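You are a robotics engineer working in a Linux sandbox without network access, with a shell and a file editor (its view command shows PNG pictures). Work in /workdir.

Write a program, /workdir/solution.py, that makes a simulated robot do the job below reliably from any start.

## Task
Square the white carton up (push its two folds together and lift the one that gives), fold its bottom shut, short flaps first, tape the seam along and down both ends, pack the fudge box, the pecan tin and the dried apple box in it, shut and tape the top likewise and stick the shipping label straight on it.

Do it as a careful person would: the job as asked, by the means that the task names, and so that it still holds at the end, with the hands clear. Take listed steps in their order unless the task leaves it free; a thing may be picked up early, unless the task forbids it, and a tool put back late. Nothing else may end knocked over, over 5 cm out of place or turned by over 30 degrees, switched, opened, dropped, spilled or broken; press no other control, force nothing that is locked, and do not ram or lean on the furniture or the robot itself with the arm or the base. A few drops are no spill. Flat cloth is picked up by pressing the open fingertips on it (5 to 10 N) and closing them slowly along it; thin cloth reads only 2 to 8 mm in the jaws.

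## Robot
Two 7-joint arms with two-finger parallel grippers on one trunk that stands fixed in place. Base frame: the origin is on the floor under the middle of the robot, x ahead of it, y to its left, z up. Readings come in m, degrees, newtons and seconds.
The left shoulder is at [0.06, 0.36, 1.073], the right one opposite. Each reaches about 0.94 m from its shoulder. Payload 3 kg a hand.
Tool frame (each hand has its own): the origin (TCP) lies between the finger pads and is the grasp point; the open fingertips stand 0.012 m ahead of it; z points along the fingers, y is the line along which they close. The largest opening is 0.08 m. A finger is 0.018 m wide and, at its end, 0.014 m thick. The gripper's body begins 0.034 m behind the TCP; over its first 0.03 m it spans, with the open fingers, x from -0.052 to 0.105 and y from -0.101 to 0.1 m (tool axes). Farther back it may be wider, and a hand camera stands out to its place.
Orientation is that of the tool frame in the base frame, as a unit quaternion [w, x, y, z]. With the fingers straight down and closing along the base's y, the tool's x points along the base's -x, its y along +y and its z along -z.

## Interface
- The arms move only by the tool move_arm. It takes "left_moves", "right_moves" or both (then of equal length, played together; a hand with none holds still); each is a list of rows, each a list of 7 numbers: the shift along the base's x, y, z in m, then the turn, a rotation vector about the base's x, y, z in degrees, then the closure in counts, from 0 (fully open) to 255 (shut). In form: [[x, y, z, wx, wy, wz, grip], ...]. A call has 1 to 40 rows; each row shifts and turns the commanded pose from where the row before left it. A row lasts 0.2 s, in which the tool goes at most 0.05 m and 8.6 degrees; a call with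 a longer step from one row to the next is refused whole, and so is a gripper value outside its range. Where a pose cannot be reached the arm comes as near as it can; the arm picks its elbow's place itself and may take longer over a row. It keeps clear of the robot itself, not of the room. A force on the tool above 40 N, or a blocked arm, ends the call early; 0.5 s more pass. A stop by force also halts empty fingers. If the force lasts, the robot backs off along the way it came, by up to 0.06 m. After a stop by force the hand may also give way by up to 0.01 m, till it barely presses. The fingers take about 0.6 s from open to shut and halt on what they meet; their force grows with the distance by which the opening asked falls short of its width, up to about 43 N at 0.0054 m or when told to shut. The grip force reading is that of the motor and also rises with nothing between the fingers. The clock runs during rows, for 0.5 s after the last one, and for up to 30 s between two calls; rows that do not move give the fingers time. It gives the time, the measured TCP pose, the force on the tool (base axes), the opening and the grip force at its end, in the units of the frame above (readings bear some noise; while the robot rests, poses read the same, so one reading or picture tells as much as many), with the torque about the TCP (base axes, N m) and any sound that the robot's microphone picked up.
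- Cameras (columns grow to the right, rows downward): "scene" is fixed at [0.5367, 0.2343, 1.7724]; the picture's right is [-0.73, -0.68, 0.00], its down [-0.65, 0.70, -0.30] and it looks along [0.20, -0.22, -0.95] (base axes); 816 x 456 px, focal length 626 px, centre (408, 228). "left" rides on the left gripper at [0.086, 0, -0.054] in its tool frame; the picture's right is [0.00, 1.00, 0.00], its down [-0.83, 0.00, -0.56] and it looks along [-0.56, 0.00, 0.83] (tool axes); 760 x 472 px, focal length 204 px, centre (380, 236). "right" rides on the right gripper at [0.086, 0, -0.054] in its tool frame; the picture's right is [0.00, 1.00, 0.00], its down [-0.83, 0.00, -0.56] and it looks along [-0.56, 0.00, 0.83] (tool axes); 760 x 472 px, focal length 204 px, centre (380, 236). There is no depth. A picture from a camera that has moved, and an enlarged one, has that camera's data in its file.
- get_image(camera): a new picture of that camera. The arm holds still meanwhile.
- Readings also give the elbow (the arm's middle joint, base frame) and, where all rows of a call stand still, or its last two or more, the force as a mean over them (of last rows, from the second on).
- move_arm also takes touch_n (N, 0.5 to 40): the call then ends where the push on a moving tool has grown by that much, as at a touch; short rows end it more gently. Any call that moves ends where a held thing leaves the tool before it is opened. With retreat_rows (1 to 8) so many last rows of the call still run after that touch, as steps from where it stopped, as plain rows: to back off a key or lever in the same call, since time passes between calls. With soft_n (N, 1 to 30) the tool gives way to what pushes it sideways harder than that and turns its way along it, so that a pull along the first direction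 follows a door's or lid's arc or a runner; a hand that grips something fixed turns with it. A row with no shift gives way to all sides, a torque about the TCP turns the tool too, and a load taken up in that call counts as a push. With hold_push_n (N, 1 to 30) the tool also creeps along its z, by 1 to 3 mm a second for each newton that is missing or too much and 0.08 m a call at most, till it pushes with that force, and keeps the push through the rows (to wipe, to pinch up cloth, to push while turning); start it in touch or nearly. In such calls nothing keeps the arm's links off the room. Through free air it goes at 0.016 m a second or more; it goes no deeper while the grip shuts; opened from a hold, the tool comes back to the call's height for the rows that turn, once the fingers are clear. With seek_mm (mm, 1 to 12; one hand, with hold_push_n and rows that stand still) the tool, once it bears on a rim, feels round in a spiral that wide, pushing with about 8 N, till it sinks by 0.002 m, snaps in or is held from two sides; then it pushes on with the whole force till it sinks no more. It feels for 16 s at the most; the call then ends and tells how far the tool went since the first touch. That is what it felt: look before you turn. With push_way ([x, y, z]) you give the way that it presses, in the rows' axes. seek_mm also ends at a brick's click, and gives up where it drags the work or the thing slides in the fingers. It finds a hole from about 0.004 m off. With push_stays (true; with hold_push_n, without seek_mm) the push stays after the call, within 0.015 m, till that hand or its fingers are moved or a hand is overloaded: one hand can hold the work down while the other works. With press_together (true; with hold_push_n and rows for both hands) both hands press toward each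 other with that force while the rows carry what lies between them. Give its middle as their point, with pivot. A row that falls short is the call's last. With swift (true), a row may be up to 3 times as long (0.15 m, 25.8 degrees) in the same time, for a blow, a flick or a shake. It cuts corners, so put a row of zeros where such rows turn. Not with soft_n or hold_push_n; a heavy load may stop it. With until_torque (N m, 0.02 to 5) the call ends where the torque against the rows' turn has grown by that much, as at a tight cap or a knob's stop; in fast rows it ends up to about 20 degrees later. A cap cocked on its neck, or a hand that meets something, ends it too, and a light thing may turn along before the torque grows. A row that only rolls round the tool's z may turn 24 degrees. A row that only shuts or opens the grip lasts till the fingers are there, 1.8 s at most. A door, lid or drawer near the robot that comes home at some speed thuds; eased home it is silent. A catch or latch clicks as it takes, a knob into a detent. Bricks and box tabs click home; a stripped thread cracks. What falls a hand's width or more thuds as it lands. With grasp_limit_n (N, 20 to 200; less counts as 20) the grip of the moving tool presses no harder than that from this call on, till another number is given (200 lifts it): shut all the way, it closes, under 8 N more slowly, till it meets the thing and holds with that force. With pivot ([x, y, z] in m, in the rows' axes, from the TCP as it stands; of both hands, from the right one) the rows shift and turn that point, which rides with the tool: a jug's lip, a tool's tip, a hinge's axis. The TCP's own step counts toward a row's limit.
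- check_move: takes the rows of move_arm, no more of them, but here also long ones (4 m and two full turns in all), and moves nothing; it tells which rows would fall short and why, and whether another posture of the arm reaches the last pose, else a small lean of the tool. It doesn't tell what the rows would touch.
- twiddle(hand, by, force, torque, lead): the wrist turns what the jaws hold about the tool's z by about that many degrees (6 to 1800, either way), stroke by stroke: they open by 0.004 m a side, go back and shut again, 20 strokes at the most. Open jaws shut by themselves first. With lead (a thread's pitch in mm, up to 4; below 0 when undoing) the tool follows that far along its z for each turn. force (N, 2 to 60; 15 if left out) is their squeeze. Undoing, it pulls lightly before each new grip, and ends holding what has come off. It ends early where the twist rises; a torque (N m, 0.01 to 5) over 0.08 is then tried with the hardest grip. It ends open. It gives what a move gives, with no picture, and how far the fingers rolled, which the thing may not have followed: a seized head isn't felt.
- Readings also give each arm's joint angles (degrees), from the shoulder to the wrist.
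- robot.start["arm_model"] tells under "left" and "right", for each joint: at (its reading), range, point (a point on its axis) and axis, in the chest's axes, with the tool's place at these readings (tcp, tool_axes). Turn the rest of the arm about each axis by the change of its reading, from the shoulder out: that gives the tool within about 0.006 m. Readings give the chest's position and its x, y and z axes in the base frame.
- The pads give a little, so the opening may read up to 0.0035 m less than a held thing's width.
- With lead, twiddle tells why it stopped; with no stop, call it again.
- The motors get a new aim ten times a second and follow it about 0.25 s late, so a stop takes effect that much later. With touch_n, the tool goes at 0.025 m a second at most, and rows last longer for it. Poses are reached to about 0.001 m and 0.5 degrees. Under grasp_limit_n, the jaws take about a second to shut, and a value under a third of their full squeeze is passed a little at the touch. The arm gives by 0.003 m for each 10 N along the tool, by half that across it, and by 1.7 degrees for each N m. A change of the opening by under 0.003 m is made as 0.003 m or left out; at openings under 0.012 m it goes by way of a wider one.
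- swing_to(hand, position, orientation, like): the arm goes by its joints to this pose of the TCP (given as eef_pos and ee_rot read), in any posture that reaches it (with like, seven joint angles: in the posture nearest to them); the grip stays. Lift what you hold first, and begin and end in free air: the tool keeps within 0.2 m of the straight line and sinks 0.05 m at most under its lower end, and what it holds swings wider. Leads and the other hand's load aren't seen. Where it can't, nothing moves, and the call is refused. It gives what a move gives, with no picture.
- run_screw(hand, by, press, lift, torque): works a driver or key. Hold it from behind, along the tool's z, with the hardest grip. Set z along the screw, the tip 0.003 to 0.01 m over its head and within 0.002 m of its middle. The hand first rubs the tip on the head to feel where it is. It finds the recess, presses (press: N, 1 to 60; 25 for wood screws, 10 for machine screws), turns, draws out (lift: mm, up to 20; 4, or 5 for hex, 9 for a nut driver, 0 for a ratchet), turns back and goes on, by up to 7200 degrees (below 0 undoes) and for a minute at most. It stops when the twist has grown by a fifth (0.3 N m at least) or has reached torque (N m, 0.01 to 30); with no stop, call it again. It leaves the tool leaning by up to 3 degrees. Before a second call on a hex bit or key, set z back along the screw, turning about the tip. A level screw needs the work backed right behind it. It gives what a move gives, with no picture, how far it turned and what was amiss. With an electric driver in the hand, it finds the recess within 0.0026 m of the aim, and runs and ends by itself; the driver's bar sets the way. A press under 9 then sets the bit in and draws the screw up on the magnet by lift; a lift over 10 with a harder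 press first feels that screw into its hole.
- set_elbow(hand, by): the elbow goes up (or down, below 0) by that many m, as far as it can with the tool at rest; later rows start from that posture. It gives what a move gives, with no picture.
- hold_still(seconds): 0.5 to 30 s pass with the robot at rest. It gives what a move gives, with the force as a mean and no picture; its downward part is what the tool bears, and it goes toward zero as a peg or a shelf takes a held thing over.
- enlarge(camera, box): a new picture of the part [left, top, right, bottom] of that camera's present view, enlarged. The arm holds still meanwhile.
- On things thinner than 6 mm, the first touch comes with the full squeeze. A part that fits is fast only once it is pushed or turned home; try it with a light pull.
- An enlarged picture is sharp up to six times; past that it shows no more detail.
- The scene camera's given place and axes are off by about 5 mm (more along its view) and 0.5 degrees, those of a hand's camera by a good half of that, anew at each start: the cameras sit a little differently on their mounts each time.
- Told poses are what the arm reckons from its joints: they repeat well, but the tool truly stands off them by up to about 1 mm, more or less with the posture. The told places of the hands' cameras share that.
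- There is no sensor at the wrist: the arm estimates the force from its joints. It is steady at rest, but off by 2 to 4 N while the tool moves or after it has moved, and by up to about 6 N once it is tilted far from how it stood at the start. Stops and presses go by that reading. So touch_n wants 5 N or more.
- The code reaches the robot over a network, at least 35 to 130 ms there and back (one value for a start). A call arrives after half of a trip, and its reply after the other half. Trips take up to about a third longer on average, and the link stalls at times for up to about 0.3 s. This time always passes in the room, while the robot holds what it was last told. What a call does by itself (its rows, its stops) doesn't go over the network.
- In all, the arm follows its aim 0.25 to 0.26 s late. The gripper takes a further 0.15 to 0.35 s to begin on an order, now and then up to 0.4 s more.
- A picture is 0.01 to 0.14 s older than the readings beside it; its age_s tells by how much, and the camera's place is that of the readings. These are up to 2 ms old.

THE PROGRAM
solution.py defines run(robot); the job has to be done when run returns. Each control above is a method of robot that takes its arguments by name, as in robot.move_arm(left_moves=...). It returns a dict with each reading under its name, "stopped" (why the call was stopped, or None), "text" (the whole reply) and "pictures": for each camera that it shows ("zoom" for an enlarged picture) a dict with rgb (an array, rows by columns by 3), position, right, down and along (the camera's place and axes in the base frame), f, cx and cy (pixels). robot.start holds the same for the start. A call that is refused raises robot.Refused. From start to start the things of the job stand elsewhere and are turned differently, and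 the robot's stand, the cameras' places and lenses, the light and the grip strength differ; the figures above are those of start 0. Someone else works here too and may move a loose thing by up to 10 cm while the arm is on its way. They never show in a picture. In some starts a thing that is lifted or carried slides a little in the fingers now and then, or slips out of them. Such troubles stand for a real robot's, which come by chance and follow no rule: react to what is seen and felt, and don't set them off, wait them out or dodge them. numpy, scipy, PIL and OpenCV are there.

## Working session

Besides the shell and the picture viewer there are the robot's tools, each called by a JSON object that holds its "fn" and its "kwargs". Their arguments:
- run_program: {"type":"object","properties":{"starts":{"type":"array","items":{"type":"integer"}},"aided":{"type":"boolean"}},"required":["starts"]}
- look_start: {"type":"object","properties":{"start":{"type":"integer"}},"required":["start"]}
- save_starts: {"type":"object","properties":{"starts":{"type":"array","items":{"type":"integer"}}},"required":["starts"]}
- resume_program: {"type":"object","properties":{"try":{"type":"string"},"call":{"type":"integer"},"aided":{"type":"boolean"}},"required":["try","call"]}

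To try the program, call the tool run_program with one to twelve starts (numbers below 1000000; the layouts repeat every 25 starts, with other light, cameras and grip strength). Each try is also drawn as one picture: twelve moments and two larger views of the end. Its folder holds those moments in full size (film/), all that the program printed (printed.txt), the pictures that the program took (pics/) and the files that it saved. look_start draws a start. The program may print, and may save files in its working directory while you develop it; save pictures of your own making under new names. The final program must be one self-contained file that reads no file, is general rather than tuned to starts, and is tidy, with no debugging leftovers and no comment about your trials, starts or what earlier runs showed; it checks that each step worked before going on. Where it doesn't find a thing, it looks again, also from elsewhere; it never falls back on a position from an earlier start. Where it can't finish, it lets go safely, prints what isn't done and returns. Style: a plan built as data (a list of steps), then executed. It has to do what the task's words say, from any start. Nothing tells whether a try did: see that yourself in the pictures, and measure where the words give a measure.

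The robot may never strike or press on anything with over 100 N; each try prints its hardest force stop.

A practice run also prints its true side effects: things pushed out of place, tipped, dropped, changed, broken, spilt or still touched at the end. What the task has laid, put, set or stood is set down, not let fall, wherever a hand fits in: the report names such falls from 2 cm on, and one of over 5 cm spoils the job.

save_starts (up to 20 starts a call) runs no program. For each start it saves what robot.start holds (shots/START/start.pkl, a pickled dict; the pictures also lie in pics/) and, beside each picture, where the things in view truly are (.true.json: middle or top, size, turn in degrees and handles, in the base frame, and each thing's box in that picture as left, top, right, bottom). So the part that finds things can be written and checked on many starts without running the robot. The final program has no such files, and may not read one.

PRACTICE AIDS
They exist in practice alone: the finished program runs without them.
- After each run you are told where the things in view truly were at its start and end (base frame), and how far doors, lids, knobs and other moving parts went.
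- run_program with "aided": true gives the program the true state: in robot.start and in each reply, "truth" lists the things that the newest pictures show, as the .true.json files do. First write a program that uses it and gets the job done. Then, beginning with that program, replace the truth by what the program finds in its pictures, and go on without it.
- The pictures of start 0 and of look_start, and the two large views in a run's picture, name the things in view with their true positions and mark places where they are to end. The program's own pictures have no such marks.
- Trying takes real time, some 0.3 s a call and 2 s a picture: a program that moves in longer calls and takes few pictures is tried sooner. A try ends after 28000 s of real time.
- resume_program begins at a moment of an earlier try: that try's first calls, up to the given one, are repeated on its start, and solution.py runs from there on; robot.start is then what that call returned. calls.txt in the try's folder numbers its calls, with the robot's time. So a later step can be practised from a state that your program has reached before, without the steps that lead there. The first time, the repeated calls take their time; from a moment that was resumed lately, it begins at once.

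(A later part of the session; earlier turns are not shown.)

```bash
cd /workdir; python3 -c "
from PIL import Image, ImageDraw
import json
for g in range(12,28,8):
    W=Image.new('RGB',(816*2,456*4))
    for i in range(8):
        im=Image.open(f'shots/{g+i}/pics/000_scene.png').convert('RGB')
        ImageDraw.Draw(im).text((5,5),str(g+i),fill=(255,255,0))
        W.paste(im,((i%2)*816,(i//2)*456))
    W.save(f'v/m{g}.png')
for s in (3,20):
  for c in ['scene','left','right']:
    for t in json.load(open(f'shots/{s}/pics/000_{c}.true.json'))['things']:
        if t['name'] in('label feeder','leaflet') or (s==20 and c=='scene'): print(s,c,t)
"
```

```text
3 scene {'name': 'label feeder', 'centre': [0.816, -0.132, 0.777], 'size': [0.12, 0.118, 0.075], 'yaw': -90.0, 'tilt': 0, 'foot_top_z': [0.74, 0.815], 'box': [535, 277, 625, 360]}
3 scene {'name': 'leaflet', 'centre': [0.983, 0.249, 0.873], 'size': [0.42, 0.193, 0.265], 'yaw': -78.0, 'tilt': 0, 'foot_top_z': [0.74, 1.005], 'box': [457, 0, 701, 230]}
3 left {'name': 'label feeder', 'centre': [0.816, -0.132, 0.777], 'size': [0.12, 0.118, 0.075], 'yaw': -90.0, 'tilt': 0, 'foot_top_z': [0.74, 0.815], 'box': [96, 265, 218, 329]}
3 left {'name': 'leaflet', 'centre': [0.983, 0.249, 0.873], 'size': [0.42, 0.193, 0.265], 'yaw': -78.0, 'tilt': 0, 'foot_top_z': [0.74, 1.005], 'box': [254, 291, 470, 417]}
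3 right {'name': 'label feeder', 'centre': [0.816, -0.132, 0.777], 'size': [0.12, 0.118, 0.075], 'yaw': -90.0, 'tilt': 0, 'foot_top_z': [0.74, 0.815], 'box': [315, 286, 374, 341]}
3 right {'name': 'leaflet', 'centre': [0.983, 0.249, 0.873], 'size': [0.42, 0.193, 0.265], 'yaw': -78.0, 'tilt': 0, 'foot_top_z': [0.74, 1.005], 'box': [408, 308, 625, 421]}
20 scene {'name': 'white carton', 'centre': [0.659, 0.304, 0.742], 'size': [0.22, 0.101, 0.004], 'yaw': 111.0, 'tilt': 0, 'foot_top_z': [0.74, 0.743]}
20 scene {'name': 'fudge box', 'centre': [0.625, 0.081, 0.758], 'size': [0.1, 0.052, 0.036], 'yaw': 106.0, 'tilt': 0, 'foot_top_z': [0.74, 0.776], 'box': [436, 282, 504, 322]}
20 scene {'name': 'white carton inside', 'top': [0.701, 0.32, 0.818], 'size': [0.208, 0.138], 'yaw': 111.0}
20 scene {'name': 'pecan tin', 'centre': [0.804, -0.048, 0.771], 'size': [0.056, 0.056, 0.062], 'yaw': 113.0, 'tilt': 0, 'foot_top_z': [0.74, 0.802], 'box': [547, 192, 589, 237]}
20 scene {'name': 'dried apple box', 'centre': [0.689, -0.113, 0.76], 'size': [0.05, 0.085, 0.04], 'yaw': 78.0, 'tilt': 0, 'foot_top_z': [0.74, 0.78], 'box': [569, 259, 623, 324]}
20 scene {'name': 'shipping label', 'centre': [0.749, 0.098, 0.815], 'size': [0.076, 0.114, 0.0], 'yaw': -101.0, 'tilt': 0, 'foot_top_z': [0.814, 0.816], 'box': [441, 178, 513, 257]}
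20 scene {'name': 'white carton back top flap', 'centre': [0.522, 0.411, 0.751], 'handles': [[0.495, 0.401, 0.751]], 'moves': 'turns', 'axis': [0.36, -0.93, 0.0], 'pivot': [0.558, 0.425, 0.751], 'now': 0.0, 'shut_open': [90.0, 0.0], 'box': [213, 286, 320, 347]}
20 scene {'name': 'white carton back wall', 'centre': [0.605, 0.444, 0.751], 'moves': 'turns', 'axis': [0.93, 0.36, 0.0], 'pivot': [0.565, 0.546, 0.749], 'now': 178.0, 'shut_open': [90.0, 0.0], 'box': [206, 227, 319, 295]}
20 scene {'name': 'white carton front top flap', 'centre': [0.577, 0.272, 0.742], 'handles': [[0.549, 0.261, 0.742]], 'moves': 'turns', 'axis': [-0.36, 0.93, 0.0], 'pivot': [0.612, 0.285, 0.742], 'now': 0.0, 'shut_open': [90.0, 0.0], 'box': [280, 287, 415, 339]}
20 scene {'name': 'white carton back bottom flap', 'centre': [0.688, 0.476, 0.751], 'handles': [[0.703, 0.52, 0.751]], 'moves': 'turns', 'axis': [-0.36, 0.93, 0.0], 'pivot': [0.652, 0.462, 0.751], 'now': 0.0, 'shut_open': [90.0, 0.0], 'box': [181, 187, 311, 241]}
20 scene {'name': 'white carton left top flap', 'centre': [0.593, 0.24, 0.748], 'handles': [[0.565, 0.23, 0.748]], 'moves': 'turns', 'axis': [0.36, -0.93, -0.03], 'pivot': [0.629, 0.254, 0.748], 'now': 0.0, 'shut_open': [90.0, 0.0], 'box': [320, 272, 415, 329]}
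20 scene {'name': 'white carton left wall', 'centre': [0.672, 0.271, 0.748], 'moves': 'turns', 'axis': [0.93, 0.36, 0.0], 'pivot': [0.645, 0.341, 0.749], 'now': 2.0, 'shut_open': [90.0, 0.0], 'box': [313, 219, 411, 284]}
20 scene {'name': 'label feeder', 'centre': [0.774, 0.093, 0.777], 'size': [0.12, 0.118, 0.075], 'yaw': -101.0, 'tilt': 0, 'foot_top_z': [0.74, 0.815], 'box': [435, 160, 531, 259]}
20 scene {'name': 'white carton front bottom flap', 'centre': [0.742, 0.336, 0.742], 'handles': [[0.783, 0.313, 0.742]], 'moves': 'turns', 'axis': [0.36, -0.93, 0.0], 'pivot': [0.707, 0.322, 0.742], 'now': 0.0, 'shut_open': [90.0, 0.0], 'box': [308, 178, 394, 229]}
20 scene {'name': 'white carton left bottom flap', 'centre': [0.751, 0.302, 0.748], 'handles': [[0.77, 0.335, 0.749]], 'moves': 'turns', 'axis': [-0.36, 0.93, 0.03], 'pivot': [0.716, 0.288, 0.748], 'now': 0.0, 'shut_open': [90.0, 0.0], 'box': [311, 179, 400, 229]}
20 left {'name': 'label feeder', 'centre': [0.774, 0.093, 0.777], 'size': [0.12, 0.118, 0.075], 'yaw': -101.0, 'tilt': 0, 'foot_top_z': [0.74, 0.815], 'box': [187, 258, 270, 320]}
20 right {'name': 'label feeder', 'centre': [0.774, 0.093, 0.777], 'size': [0.12, 0.118, 0.075], 'yaw': -101.0, 'tilt': 0, 'foot_top_z': [0.74, 0.815], 'box': [439, 196, 530, 267]}
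```

View /workdir/v/m12.png

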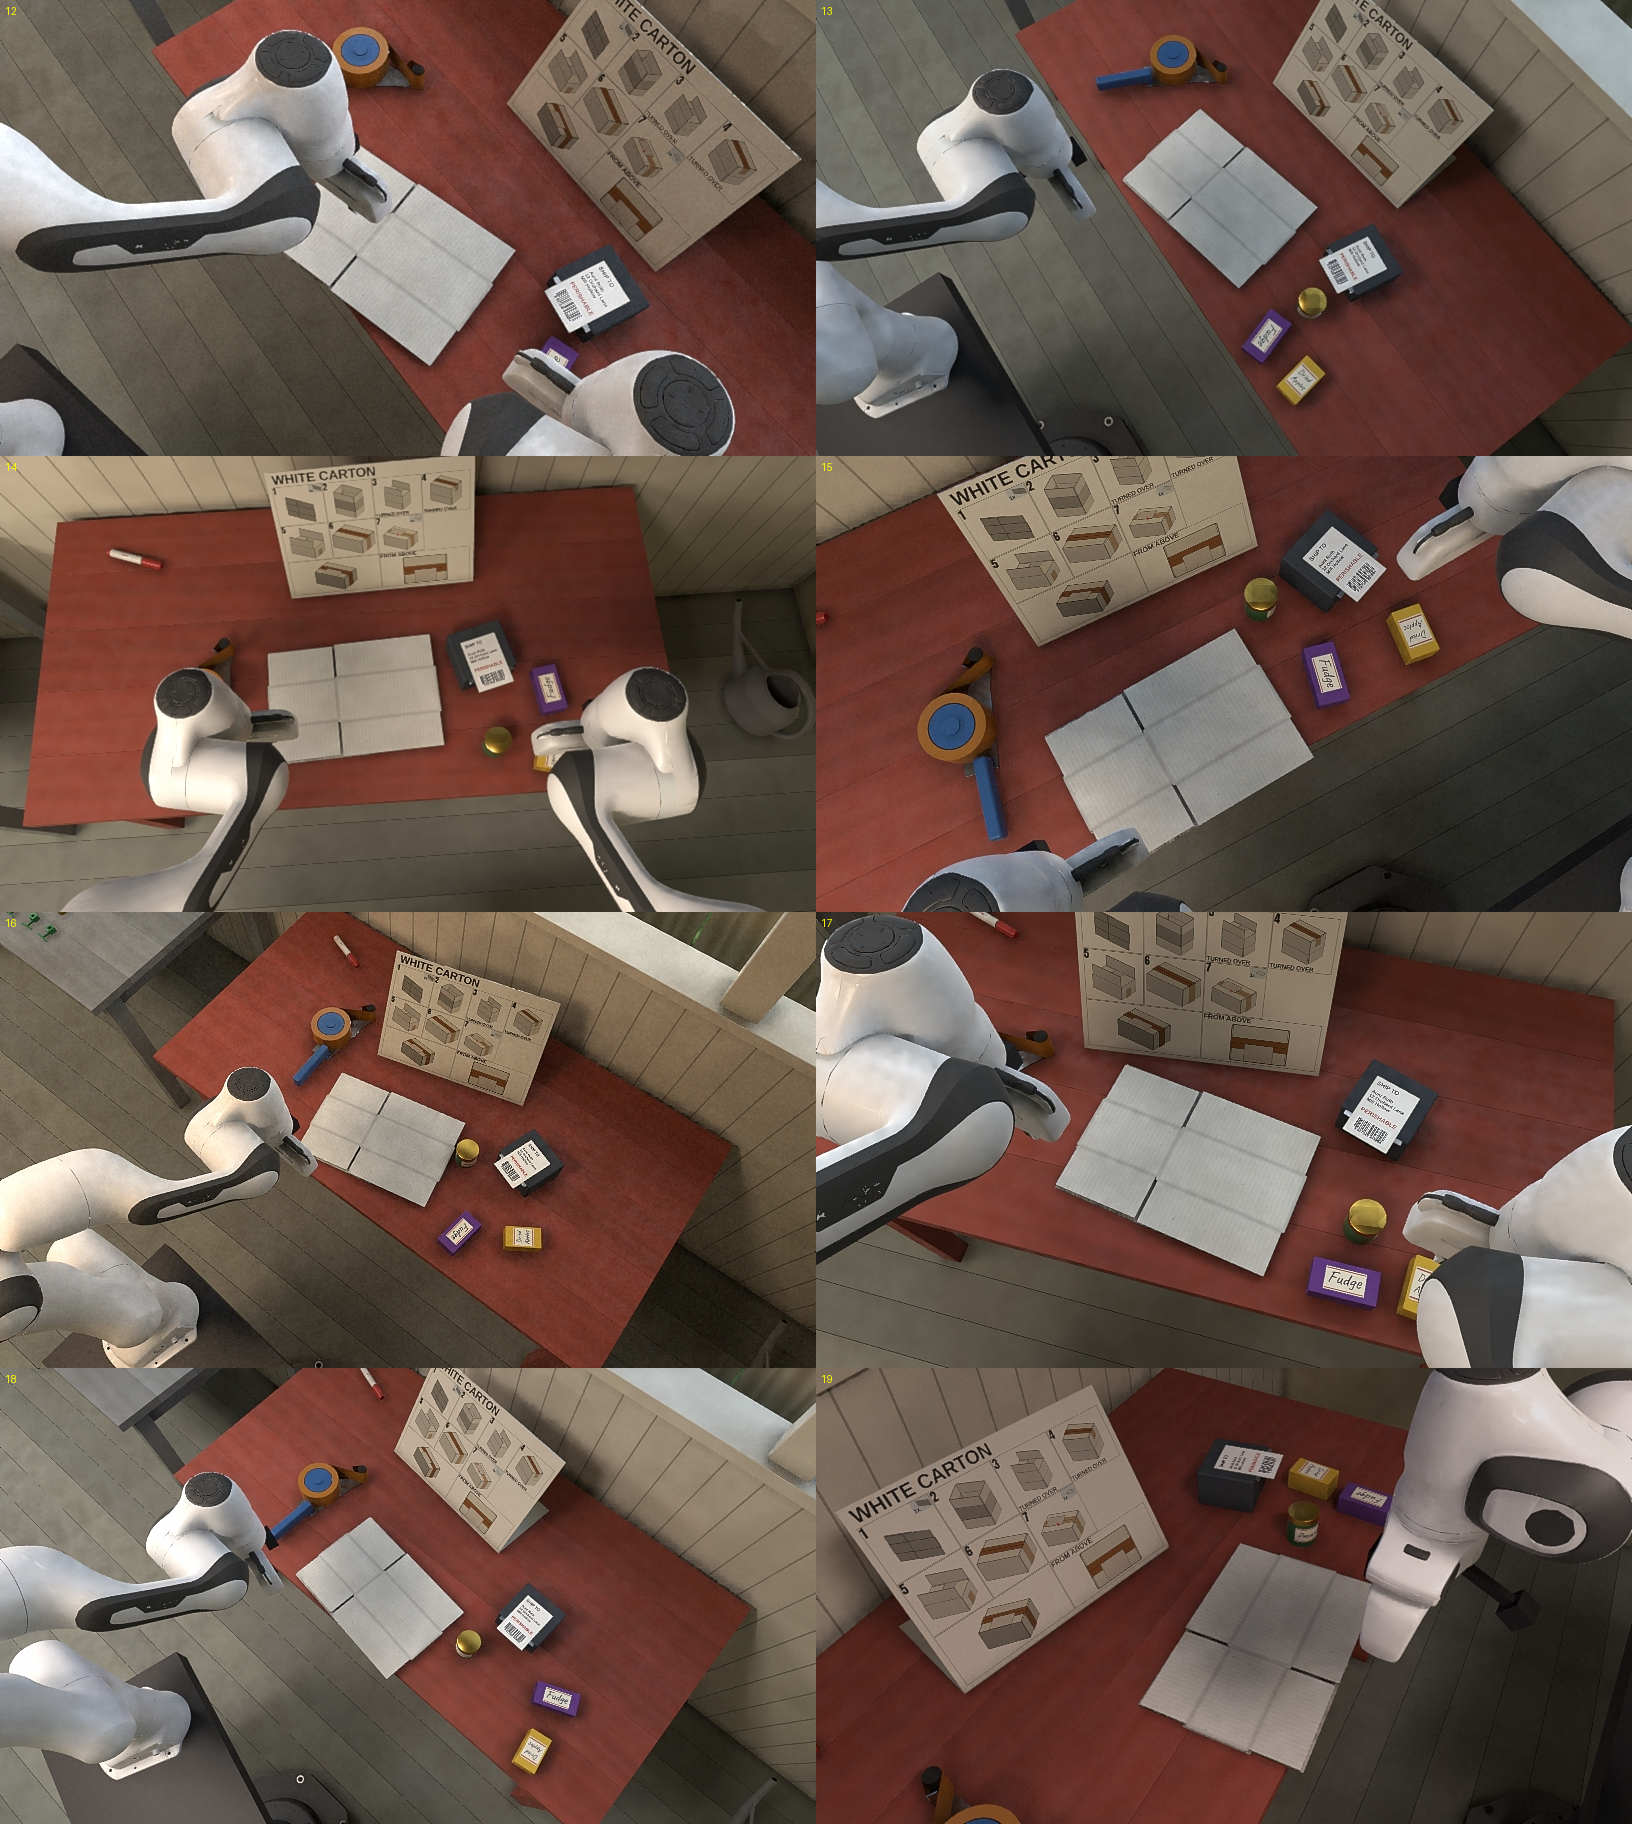

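View /workdir/v/m20.png

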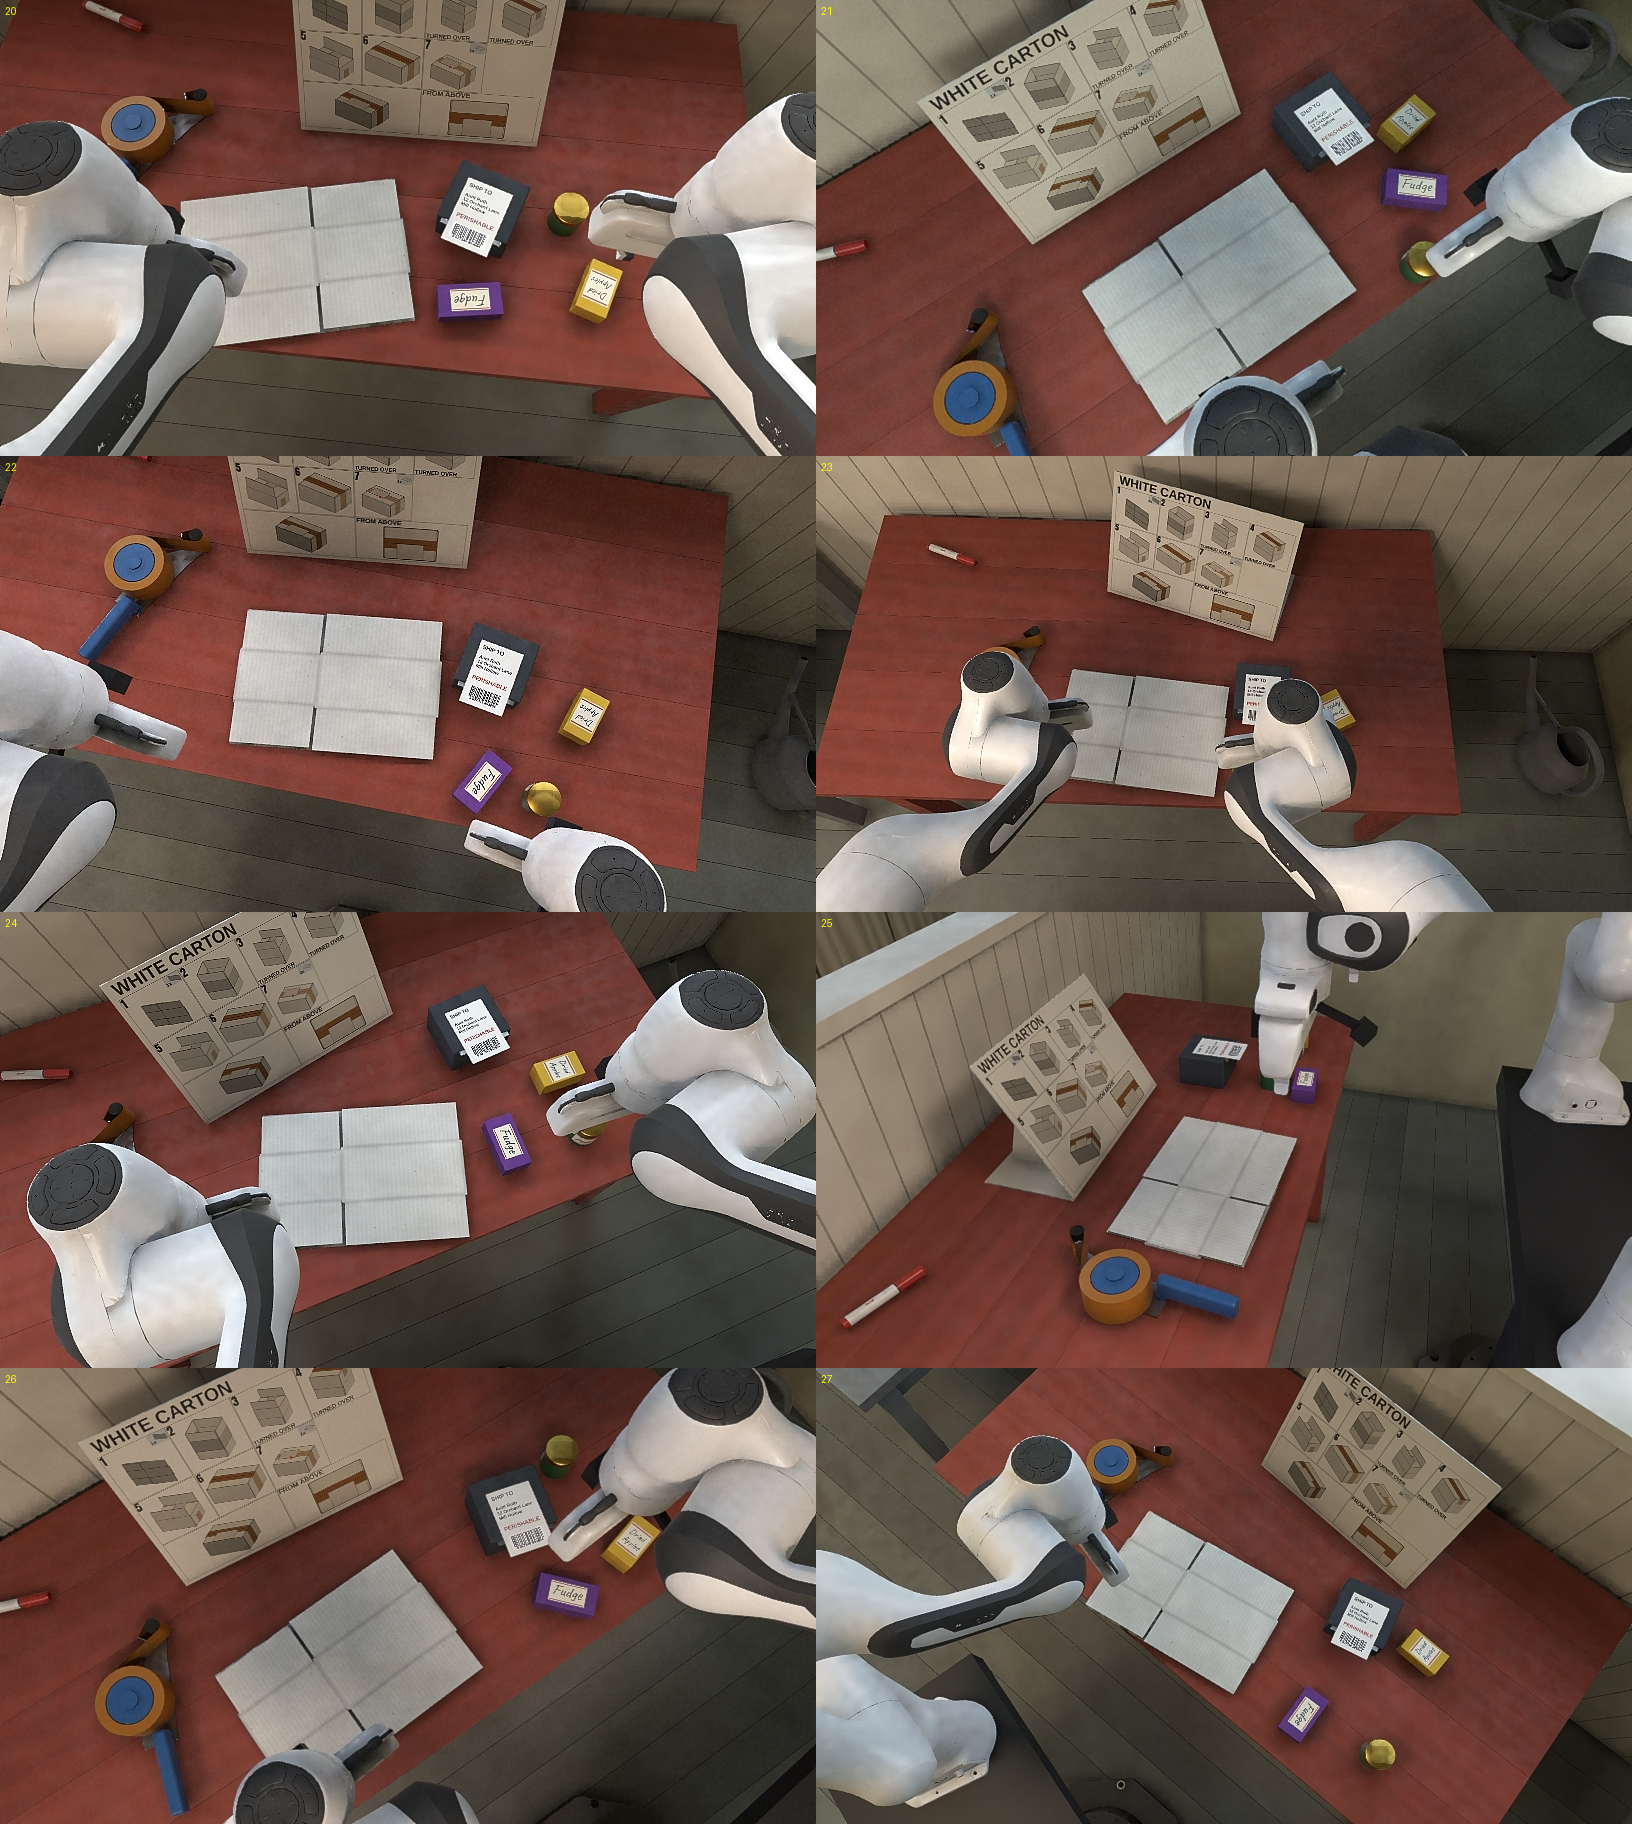

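```bash
cd /workdir; cat > solution.py <<'E'
import numpy as np, json
def run(robot):
    print(robot.start['truth'] if 'truth' in robot.start else None)
    r=robot.enlarge(camera='scene',box=[960-816,30,360,320])
    r=robot.enlarge(camera='scene',box=[230,290,440,425])
    r=robot.enlarge(camera='scene',box=[280,190,500,370])
    r=robot.enlarge(camera='scene',box=[340,100,510,210])
    r=robot.enlarge(camera='scene',box=[420,20,620,160])
    print(r['text'])
    print({k:(v if k!='rgb' else v.shape) for k,v in r['pictures']['zoom'].items()})
    r=robot.move_arm(left_moves=[[0,0,0.01,0,0,0,0]])
    print(r['text']); print(r.keys(), r['pictures'].keys())
    r=robot.check_move(left_moves=[[0.6,0,0.01,0,0,0,0]])
    print(r['text']); print(r.keys())
    print([m for m in dir(robot) if not m.startswith('_')])
E
```

```text
(no output)
```

{"fn": "run_program", "kwargs": {"starts": [25], "aided": true}}

```text
start 25: the program ran to its end; ended at 1 s after 7 calls; force stops 0; side effects: none; picture: runs/003_start25/film.png
truly, at the start (base frame, m): white carton middle [0.728, 0.218, 0.742], turned -93.0 degrees; fudge box middle [0.613, -0.236, 0.758], turned -86.0 degrees; white carton inside top [0.684, 0.22, 0.818], turned -93.0 degrees; pecan tin middle [0.697, -0.245, 0.771], turned 3.0 degrees; dried apple box middle [0.693, -0.442, 0.76], turned -48.0 degrees; shipping label middle [0.823, -0.25, 0.815], turned -90.0 degrees; white carton left bottom flap middle [0.645, 0.257, 0.748], turned to 0.0 degrees (shut 90.0, open 0.0); white carton front bottom flap middle [0.64, 0.222, 0.742], turned to 0.0 degrees (shut 90.0, open 0.0); white carton left wall middle [0.73, 0.253, 0.748], turned to 2.0 degrees (shut 90.0, open 0.0); white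 carton back bottom flap middle [0.633, 0.072, 0.751], turned to 0.0 degrees (shut 90.0, open 0.0); label feeder middle [0.849, -0.25, 0.777], turned -90.0 degrees; blue tape gun middle [0.742, 0.438, 0.769], turned -5.0 degrees; white carton right bottom flap middle [0.635, 0.037, 0.744], turned to -0.0 degrees (shut 90.0, open 0.0); white carton back wall middle [0.722, 0.068, 0.751], turned to 178.0 degrees (shut 90.0, open 0.0); white carton left top flap middle [0.815, 0.25, 0.748], turned to 0.0 degrees (shut 90.0, open 0.0); white carton front top flap middle [0.817, 0.214, 0.742], turned to 0.0 degrees (shut 90.0, open 0.0)
truly, at the end (base frame, m): white carton middle [0.728, 0.218, 0.742], turned -93.0 degrees; fudge box middle [0.613, -0.236, 0.758], turned -86.0 degrees; white carton inside top [0.684, 0.22, 0.818], turned -93.0 degrees; pecan tin middle [0.697, -0.245, 0.771], turned 3.0 degrees; dried apple box middle [0.693, -0.442, 0.76], turned -48.0 degrees; shipping label middle [0.823, -0.25, 0.815], turned -90.0 degrees; white carton left bottom flap middle [0.645, 0.257, 0.748], turned to 0.0 degrees (shut 90.0, open 0.0); white carton front bottom flap middle [0.64, 0.222, 0.742], turned to 0.0 degrees (shut 90.0, open 0.0); white carton left wall middle [0.73, 0.253, 0.748], turned to 2.0 degrees (shut 90.0, open 0.0); white carton back bottom flap middle [0.633, 0.072, 0.751], turned to 0.0 degrees (shut 90.0, open 0.0); label feeder middle [0.849, -0.25, 0.777], turned -90.0 degrees; blue tape gun middle [0.742, 0.438, 0.769], turned -5.0 degrees; white carton right bottom flap middle [0.635, 0.037, 0.744], turned to -0.0 degrees (shut 90.0, open 0.0); white carton back wall middle [0.722, 0.068, 0.751], turned to 178.0 degrees (shut 90.0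, open 0.0); white carton left top flap middle [0.815, 0.25, 0.748], turned to 0.0 degrees (shut 90.0, open 0.0); white carton front top flap middle [0.817, 0.214, 0.742], turned to 0.0 degrees (shut 90.0, open 0.0)
truly, parts that move: white carton left bottom flap turns from 90 (shut) to 0 (open) degrees: 0 at the start, 0 to 0 on the way, 0 at the end; white carton front bottom flap turns from 90 (shut) to 0 (open) degrees: 0 at the start, 0 to 0 on the way, 0 at the end; white carton left wall turns from 90 (shut) to 0 (open) degrees: 2 at the start, 2 to 2 on the way, 2 at the end; white carton back bottom flap turns from 90 (shut) to 0 (open) degrees: 0 at the start, 0 to 0 on the way, 0 at the end; white carton right bottom flap turns from 90 (shut) to 0 (open) degrees: -0 at the start, -0 to -0 on the way, -0 at the end; white carton back wall turns from 90 (shut) to 0 (open) degrees: 178 at the start, 178 to 178 on the way, 178 at the end; white carton left top flap turns from 90 (shut) to 0 (open) degrees: 0 at the start, 0 to 0 on the way, 0 at the end; white carton front top flap turns from 90 (shut) to 0 (open) degrees: 0 at the start, 0 to 0 on the way, 0 at the end
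xis': [0.04, 1.0, -0.03], 'pivot': [0.673, 0.036, 0.744], 'now': -0.0, 'shut_open': [90.0, 0.0]}, {'name': 'white carton back wall', 'centre': [0.722, 0.068, 0.751], 'moves': 'turns', 'axis': [-1.0, 0.04, 0.0], 'pivot': [0.717, -0.041, 0.749], 'now': 178.0, 'shut_open': [90.0, 0.0]}, {'name': 'white carton left top flap', 'centre': [0.815, 0.25, 0.748], 'handles': [[0.844, 0.248, 0.748]], 'moves': 'turns', 'axis': [0.04, 1.0, -0.03], 'pivot': [0.777, 0.251, 0.748], 'now': 0.0, 'shut_open': [90.0, 0.0]}, {'name': 'white carton front top flap', 'centre': [0.817, 0.214, 0.742], 'handles': [[0.847, 0.213, 0.742]], 'moves': 'turns', 'axis': [-0.04, -1.0, 0.0], 'pivot': [0.779, 0.216, 0.742], 'now': 0.0, 'shut_open': [90.0, 0.0]}]
3.26 times; it has an f, cx and cy of its own
{'position': array([0.4307, 1.0057, 1.5256]), 'right': array([-0.9588, -0.284 ,  0.    ]), 'down': array([-0.1677,  0.5661, -0.8071]), 'along': array([ 0.2292, -0.7738, -0.5905]), 'f': 2040.4, 'cx': 43.2, 'cy': 677.5, 'age_s': 0.054, 'rgb': (456, 816, 3)}
clock: 1.2
left_eef_pos: [0.5629, 0.2692, 1.1065]
left_ee_rot: [0.0, -0.001, 1.0, 0.0]
left_force: [-0.7, 0.9, -2.1]
left_wrist_torque: [0.0, -0.11, -0.04]
left_gripper_width: 0.08
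left_grasp_force: 0.1
left_joint angles: [5.8, -7.8, 4.3, 122.2, 0.7, 65.5, 9.8]
left_elbow: [0.098, 0.3499, 1.397]
right_eef_pos: [0.5305, -0.27, 1.0399]
right_ee_rot: [-0.001, 0.0, 1.0, 0.0]
right_force: [0.0, 0.0, -0.1]
right_wrist_torque: [0.0, -0.01, -0.01]
right_gripper_width: 0.08
right_grasp_force: 0.0
right_joint angles: [5.2, -9.6, 5.5, 134.4, 1.1, 55.2, 9.9]
right_elbow: [0.0871, -0.35, 1.3981]
left joints allow a turn about the tool's z of: [220.0, -110.0]
chest position: [-0.0001, -0.0003, 1.0731]
chest axes: [[1.0, 0.0, 0.0], [0.0, 1.0, 0.0], [0.0, 0.0, 1.0]]
dict_keys(['stopped', 'text', 'clock', 'left_eef_pos', 'left_ee_rot', 'left_force', 'left_wrist_torque', 'left_gripper_width', 'left_grasp_force', 'left_joint angles', 'left_elbow', 'right_eef_pos', 'right_ee_rot', 'right_force', 'right_wrist_torque', 'right_gripper_width', 'right_grasp_force', 'right_joint angles', 'right_elbow', "left joints allow a turn about the tool's z of", 'chest position', 'chest axes', 'truth', 'pictures']) dict_keys([])
left hand would fall short: row 1 (row 1: the arm is stretched; short by 0.344 m and 0.0 degrees; no clear posture reaches the last pose from here)
dict_keys(['stopped', 'text', 'left hand would fall short', 'truth', 'pictures'])
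['Refused', 'start']
```

```bash
cd /workdir; ls -R runs/003_start25; cat runs/003_start25/calls.txt; python3 -c "
from PIL import Image
import glob
fs=sorted(glob.glob('runs/003_start25/pics/*zoom*.png'))
W=Image.new('RGB',(816*2,456*3))
for i,f in enumerate(fs): W.paste(Image.open(f),((i%2)*816,(i//2)*456))
W.save('v/a.png')"
```

```text
runs/003_start25:
calls.txt
film
film.png
pics
printed.txt
solution.py

runs/003_start25/film:
00_0s.png
01_0s.png
02_0s.png
03_0s.png
04_0s.png
05_0s.png
06_1s.png
07_1s.png
08_1s.png
09_1s.png
10_1s.png
11_1s.png

runs/003_start25/pics:
000_left.json
000_left.png
000_right.json
000_right.png
000_scene.json
000_scene.png
001_zoom.json
001_zoom.png
002_zoom.json
002_zoom.png
003_zoom.json
003_zoom.png
004_zoom.json
004_zoom.png
005_zoom.json
005_zoom.png
1 0.1 s enlarge
2 0.1 s enlarge
3 0.2 s enlarge
4 0.3 s enlarge
5 0.4 s enlarge
6 1.2 s move_arm
7 1.3 s check_move
```

View /workdir/v/a.png

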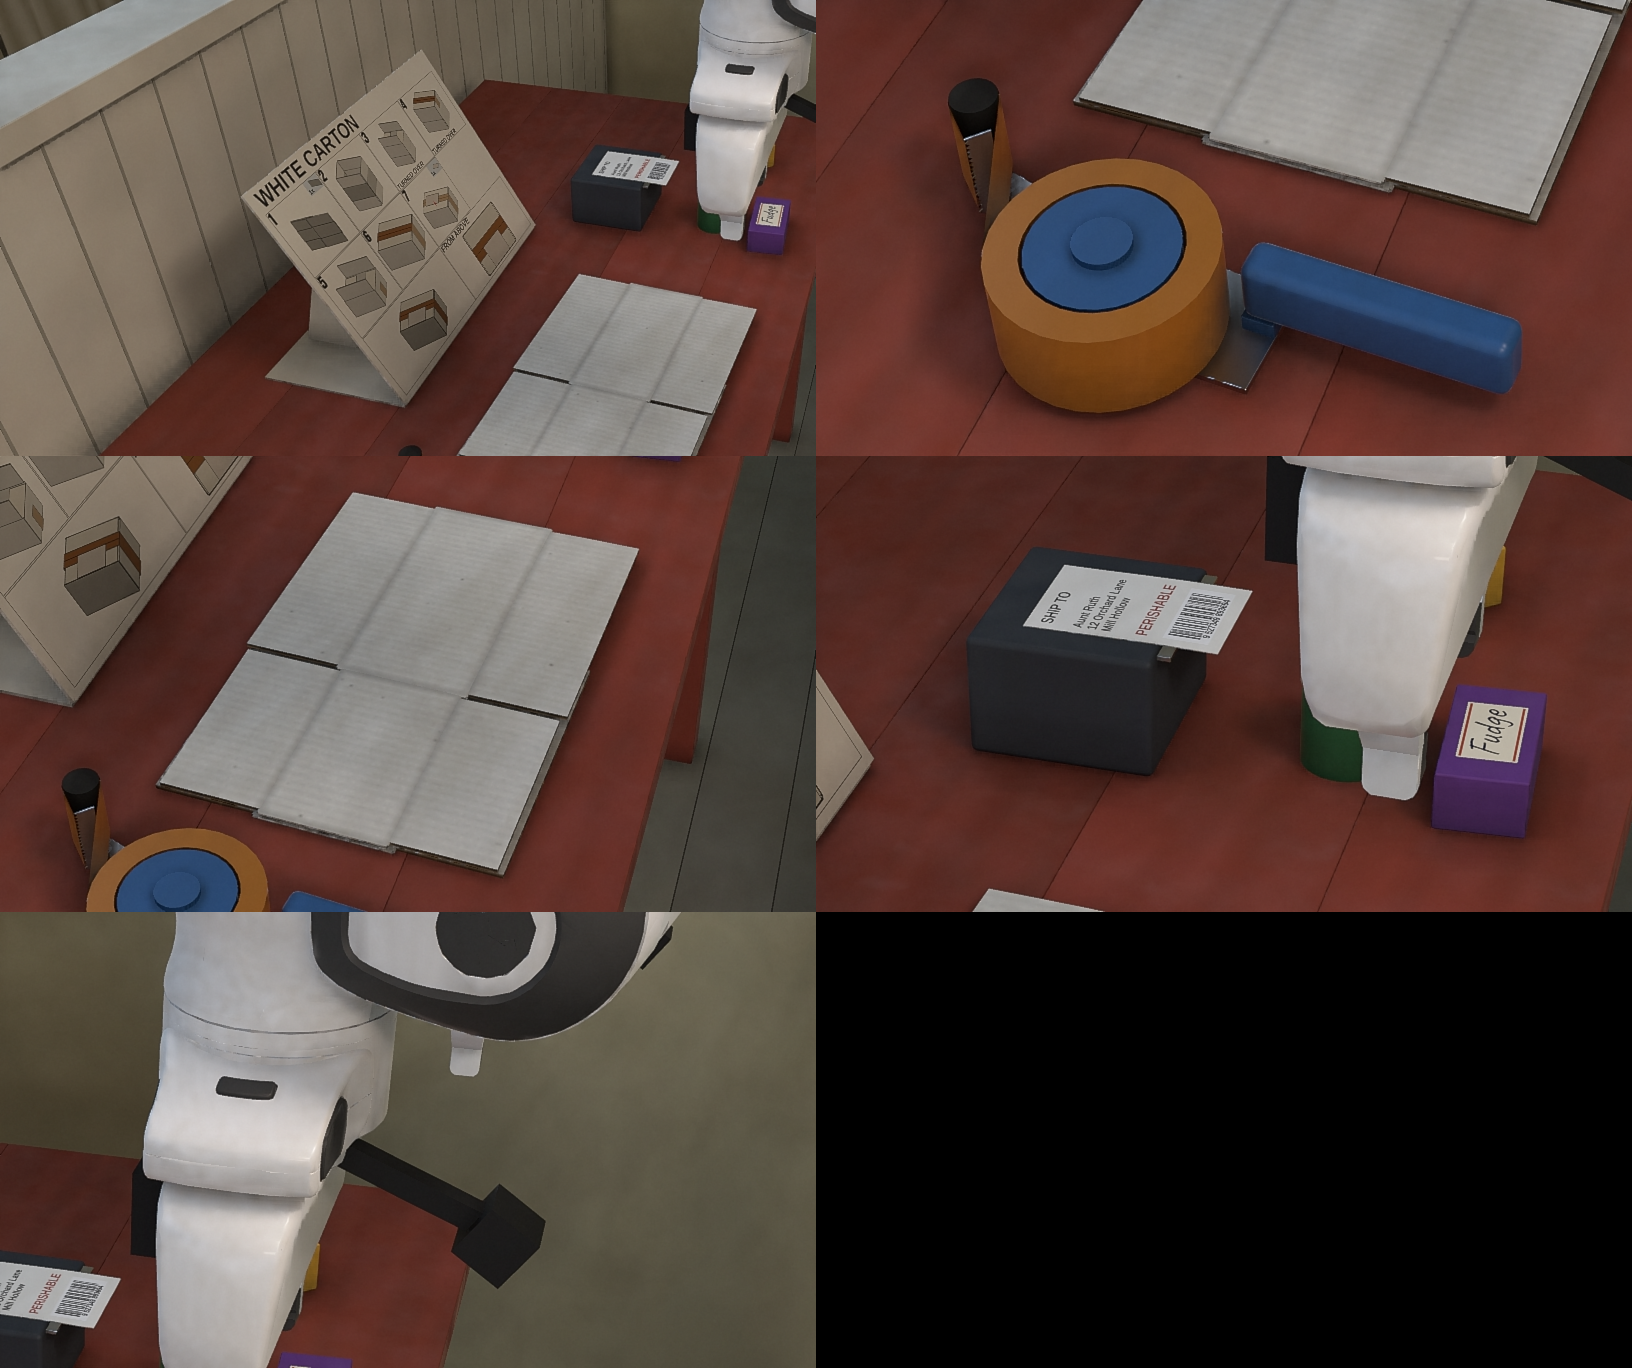

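```bash
cd /workdir; cat > solution.py <<'E'
import numpy as np, json
from scipy.spatial.transform import Rotation as Rot
def q2R(q): return Rot.from_quat([q[1],q[2],q[3],q[0]]).as_matrix()
def goto(robot,r,hand,p,R,g=0):
    p0=np.array(r[hand+'_eef_pos']);R0=q2R(r[hand+'_ee_rot'])
    w=Rot.from_matrix(R@R0.T).as_rotvec(degrees=True);d=np.array(p)-p0
    n=int(max(np.linalg.norm(d)/0.04,np.linalg.norm(w)/8))+1
    return robot.move_arm(**{hand+'_moves':[[*(d/n),*(w/n),g]]*n})
def proj(pic,p):
    d=np.array(p)-pic['position'];z=d@pic['along']
    return pic['cx']+pic['f']*(d@pic['right'])/z,pic['cy']+pic['f']*(d@pic['down'])/z
def zoom(robot,cam,p,w):
    pic=robot.get_image(camera=cam)['pictures'][cam]
    u,v=proj(pic,p)
    h=w*0.6
    return robot.enlarge(camera=cam,box=[int(u-w),int(v-h),int(u+w),int(v+h)])
D=np.diag([-1.,1,-1])
def run(robot):
    r=robot.start
    r=goto(robot,r,'left',[0.55,0.45,1.05],D)
    robot.enlarge(camera='scene',box=[90,0,400,150])
    robot.enlarge(camera='scene',box=[130,100,400,255])
    r=goto(robot,r,'left',[0.76,0.44,0.93],Rot.from_euler('y',34,degrees=True).as_matrix()@D)
    zoom(robot,'left',[0.74,0.44,0.77],200)
    zoom(robot,'left',[0.87,0.41,0.77],70)
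    r=goto(robot,r,'left',[0.84,0.44,0.87],Rot.from_euler('y',10,degrees=True).as_matrix()@D)
    zoom(robot,'left',[0.87,0.41,0.77],90)
    r=goto(robot,r,'left',[0.80,0.34,0.90],D)
    r=goto(robot,r,'left',[0.80,0.34,0.86],Rot.from_euler('z',90,degrees=True).as_matrix()@D)
    zoom(robot,'left',[0.85,0.41,0.77],80)
    zoom(robot,'left',[0.74,0.42,0.77],160)
    r=goto(robot,r,'left',[0.80,0.44,0.93],D)
    r=goto(robot,r,'left',[0.85,0.50,0.86],Rot.from_euler('z',-90,degrees=True).as_matrix()@D)
    zoom(robot,'left',[0.85,0.41,0.77],80)
    print(r['text'])
E
cat > mont.py <<'E'
import sys,glob
from PIL import Image, ImageDraw
out=sys.argv[1]; cols=int(sys.argv[2]); fs=sys.argv[3:]
ims=[Image.open(f).convert('RGB') for f in fs]
w=max(i.width for i in ims);h=max(i.height for i in ims)
sc=min(1,1640/(w*cols))
w=int(w*sc);h=int(h*sc)
W=Image.new('RGB',(w*cols,h*((len(ims)+cols-1)//cols)))
for k,(i,f) in enumerate(zip(ims,fs)):
    i=i.resize((int(i.width*sc),int(i.height*sc)),Image.LANCZOS)
    ImageDraw.Draw(i).text((4,4),f.split('/')[-1],fill=(255,255,0))
    W.paste(i,((k%cols)*w,(k//cols)*h))
W.save(out)
E
```

```text
(no output)
```

{"fn": "run_program", "kwargs": {"starts": [0]}}

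```text
start 0: the program ran to its end; ended at 18 s after 21 calls; force stops 0; side effects: none; picture: runs/004_start0/film.png
truly, at the start (base frame, m): fudge box middle [0.613, -0.236, 0.758], turned -86.0 degrees; white carton inside top [0.684, 0.22, 0.818], turned -93.0 degrees; pecan tin middle [0.697, -0.245, 0.771], turned 3.0 degrees; dried apple box middle [0.693, -0.442, 0.76], turned -48.0 degrees; shipping label middle [0.823, -0.25, 0.815], turned -90.0 degrees; white carton front bottom flap middle [0.64, 0.222, 0.742], turned to 0.0 degrees (shut 90.0, open 0.0); white carton left bottom flap middle [0.645, 0.257, 0.748], turned to 0.0 degrees (shut 90.0, open 0.0); white carton back bottom flap middle [0.633, 0.072, 0.751], turned to 0.0 degrees (shut 90.0, open 0.0); white carton right bottom flap middle [0.635, 0.037, 0.744], turned to -0.0 degrees (shut 90.0, open 0.0); white carton left wall middle [0.73, 0.253, 0.748], turned to 2.0 degrees (shut 90.0, open 0.0); white carton back wall middle [0.722, 0.068, 0.751], turned to 178.0 degrees (shut 90.0, open 0.0); white carton right wall middle [0.72, 0.033, 0.744], turned to 2.0 degrees (shut 90.0, open 0.0); white carton left top flap middle [0.815, 0.249, 0.748], turned to 0.0 degrees (shut 90.0, open 0.0); white carton front top flap middle [0.817, 0.214, 0.742], turned to 0.0 degrees (shut 90.0, open 0.0); blue tape gun middle [0.742, 0.438, 0.769], turned -5.0 degrees; white carton back top flap middle [0.81, 0.064, 0.751], turned to 0.0 degrees (shut 90.0, open 0.0)
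truly, at the end (base frame, m): fudge box middle [0.613, -0.236, 0.758], turned -86.0 degrees; white carton inside top [0.684, 0.22, 0.818], turned -93.0 degrees; pecan tin middle [0.697, -0.245, 0.771], turned 3.0 degrees; dried apple box middle [0.693, -0.442, 0.76], turned -48.0 degrees; shipping label middle [0.823, -0.25, 0.815], turned -90.0 degrees; blue tape gun middle [0.742, 0.438, 0.769], turned -5.0 degrees; white carton left top flap middle [0.815, 0.249, 0.748], turned to 0.0 degrees (shut 90.0, open 0.0); white carton left wall middle [0.73, 0.253, 0.748], turned to 2.0 degrees (shut 90.0, open 0.0); marker pen middle [1.128, 0.551, 0.749], turned -110.0 degrees; white carton front top flap middle [0.817, 0.214, 0.742], turned to 0.0 degrees (shut 90.0, open 0.0); white carton left bottom flap middle [0.645, 0.257, 0.748], turned to 0.0 degrees (shut 90.0, open 0.0); white carton front bottom flap middle [0.64, 0.222, 0.742], turned to 0.0 degrees (shut 90.0, open 0.0); white carton right bottom flap middle [0.635, 0.037, 0.744], turned to -0.0 degrees (shut 90.0, open 0.0); white carton back bottom flap middle [0.633, 0.072, 0.751], turned to 0.0 degrees (shut 90.0, open 0.0)
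truly, parts that move: white carton front bottom flap turns from 90 (shut) to 0 (open) degrees: 0 at the start, 0 to 0 on the way, 0 at the end; white carton left bottom flap turns from 90 (shut) to 0 (open) degrees: 0 at the start, 0 to 0 on the way, 0 at the end; white carton back bottom flap turns from 90 (shut) to 0 (open) degrees: 0 at the start, 0 to 0 on the way, 0 at the end; white carton right bottom flap turns from 90 (shut) to 0 (open) degrees: -0 at the start, -0 to -0 on the way, -0 at the end; white carton left wall turns from 90 (shut) to 0 (open) degrees: 2 at the start, 2 to 2 on the way, 2 at the end; white carton back wall turns from 90 (shut) to 0 (open) degrees: 178 at the start, 178 to 178 on the way, 178 at the end; white carton right wall turns from 90 (shut) to 0 (open) degrees: 2 at the start, 2 to 2 on the way, 2 at the end; white carton left top flap turns from 90 (shut) to 0 (open) degrees: 0 at the start, 0 to 0 on the way, 0 at the end
clock: 18.1
left_eef_pos: [0.8488, 0.5004, 0.8587]
left_ee_rot: [-0.003, 0.707, 0.708, 0.001]
left_force: [-0.6, -0.7, 0.6]
left_wrist_torque: [-0.02, -0.02, 0.27]
left_gripper_width: 0.0799
left_grasp_force: 0.0
left_joint angles: [-14.3, 68.2, 10.3, 41.4, -10.5, 71.0, -97.0]
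left_elbow: [0.377, 0.426, 1.115]
right_eef_pos: [0.4998, -0.2219, 1.0595]
right_ee_rot: [0.0, 0.0, 1.0, 0.0]
right_force: [1.7, -0.1, -0.4]
right_wrist_torque: [-0.13, 0.07, -0.06]
right_gripper_width: 0.0799
right_grasp_force: 0.0
right_joint angles: [9.7, -14.1, 7.4, 136.0, 2.1, 58.1, 15.7]
right_elbow: [0.0599, -0.349, 1.399]
left joints allow a turn about the tool's z of: [120.0, -220.0]
chest position: [0.0002, 0.0001, 1.0729]
chest axes: [[1.0, 0.0, 0.0], [0.0, 1.0, -0.0001], [0.0, 0.0001, 1.0]]
```

```bash
cd /workdir; python3 mont.py v/a.png 2 runs/004_start0/pics/*zoom*.png
```

```text
(no output)
```

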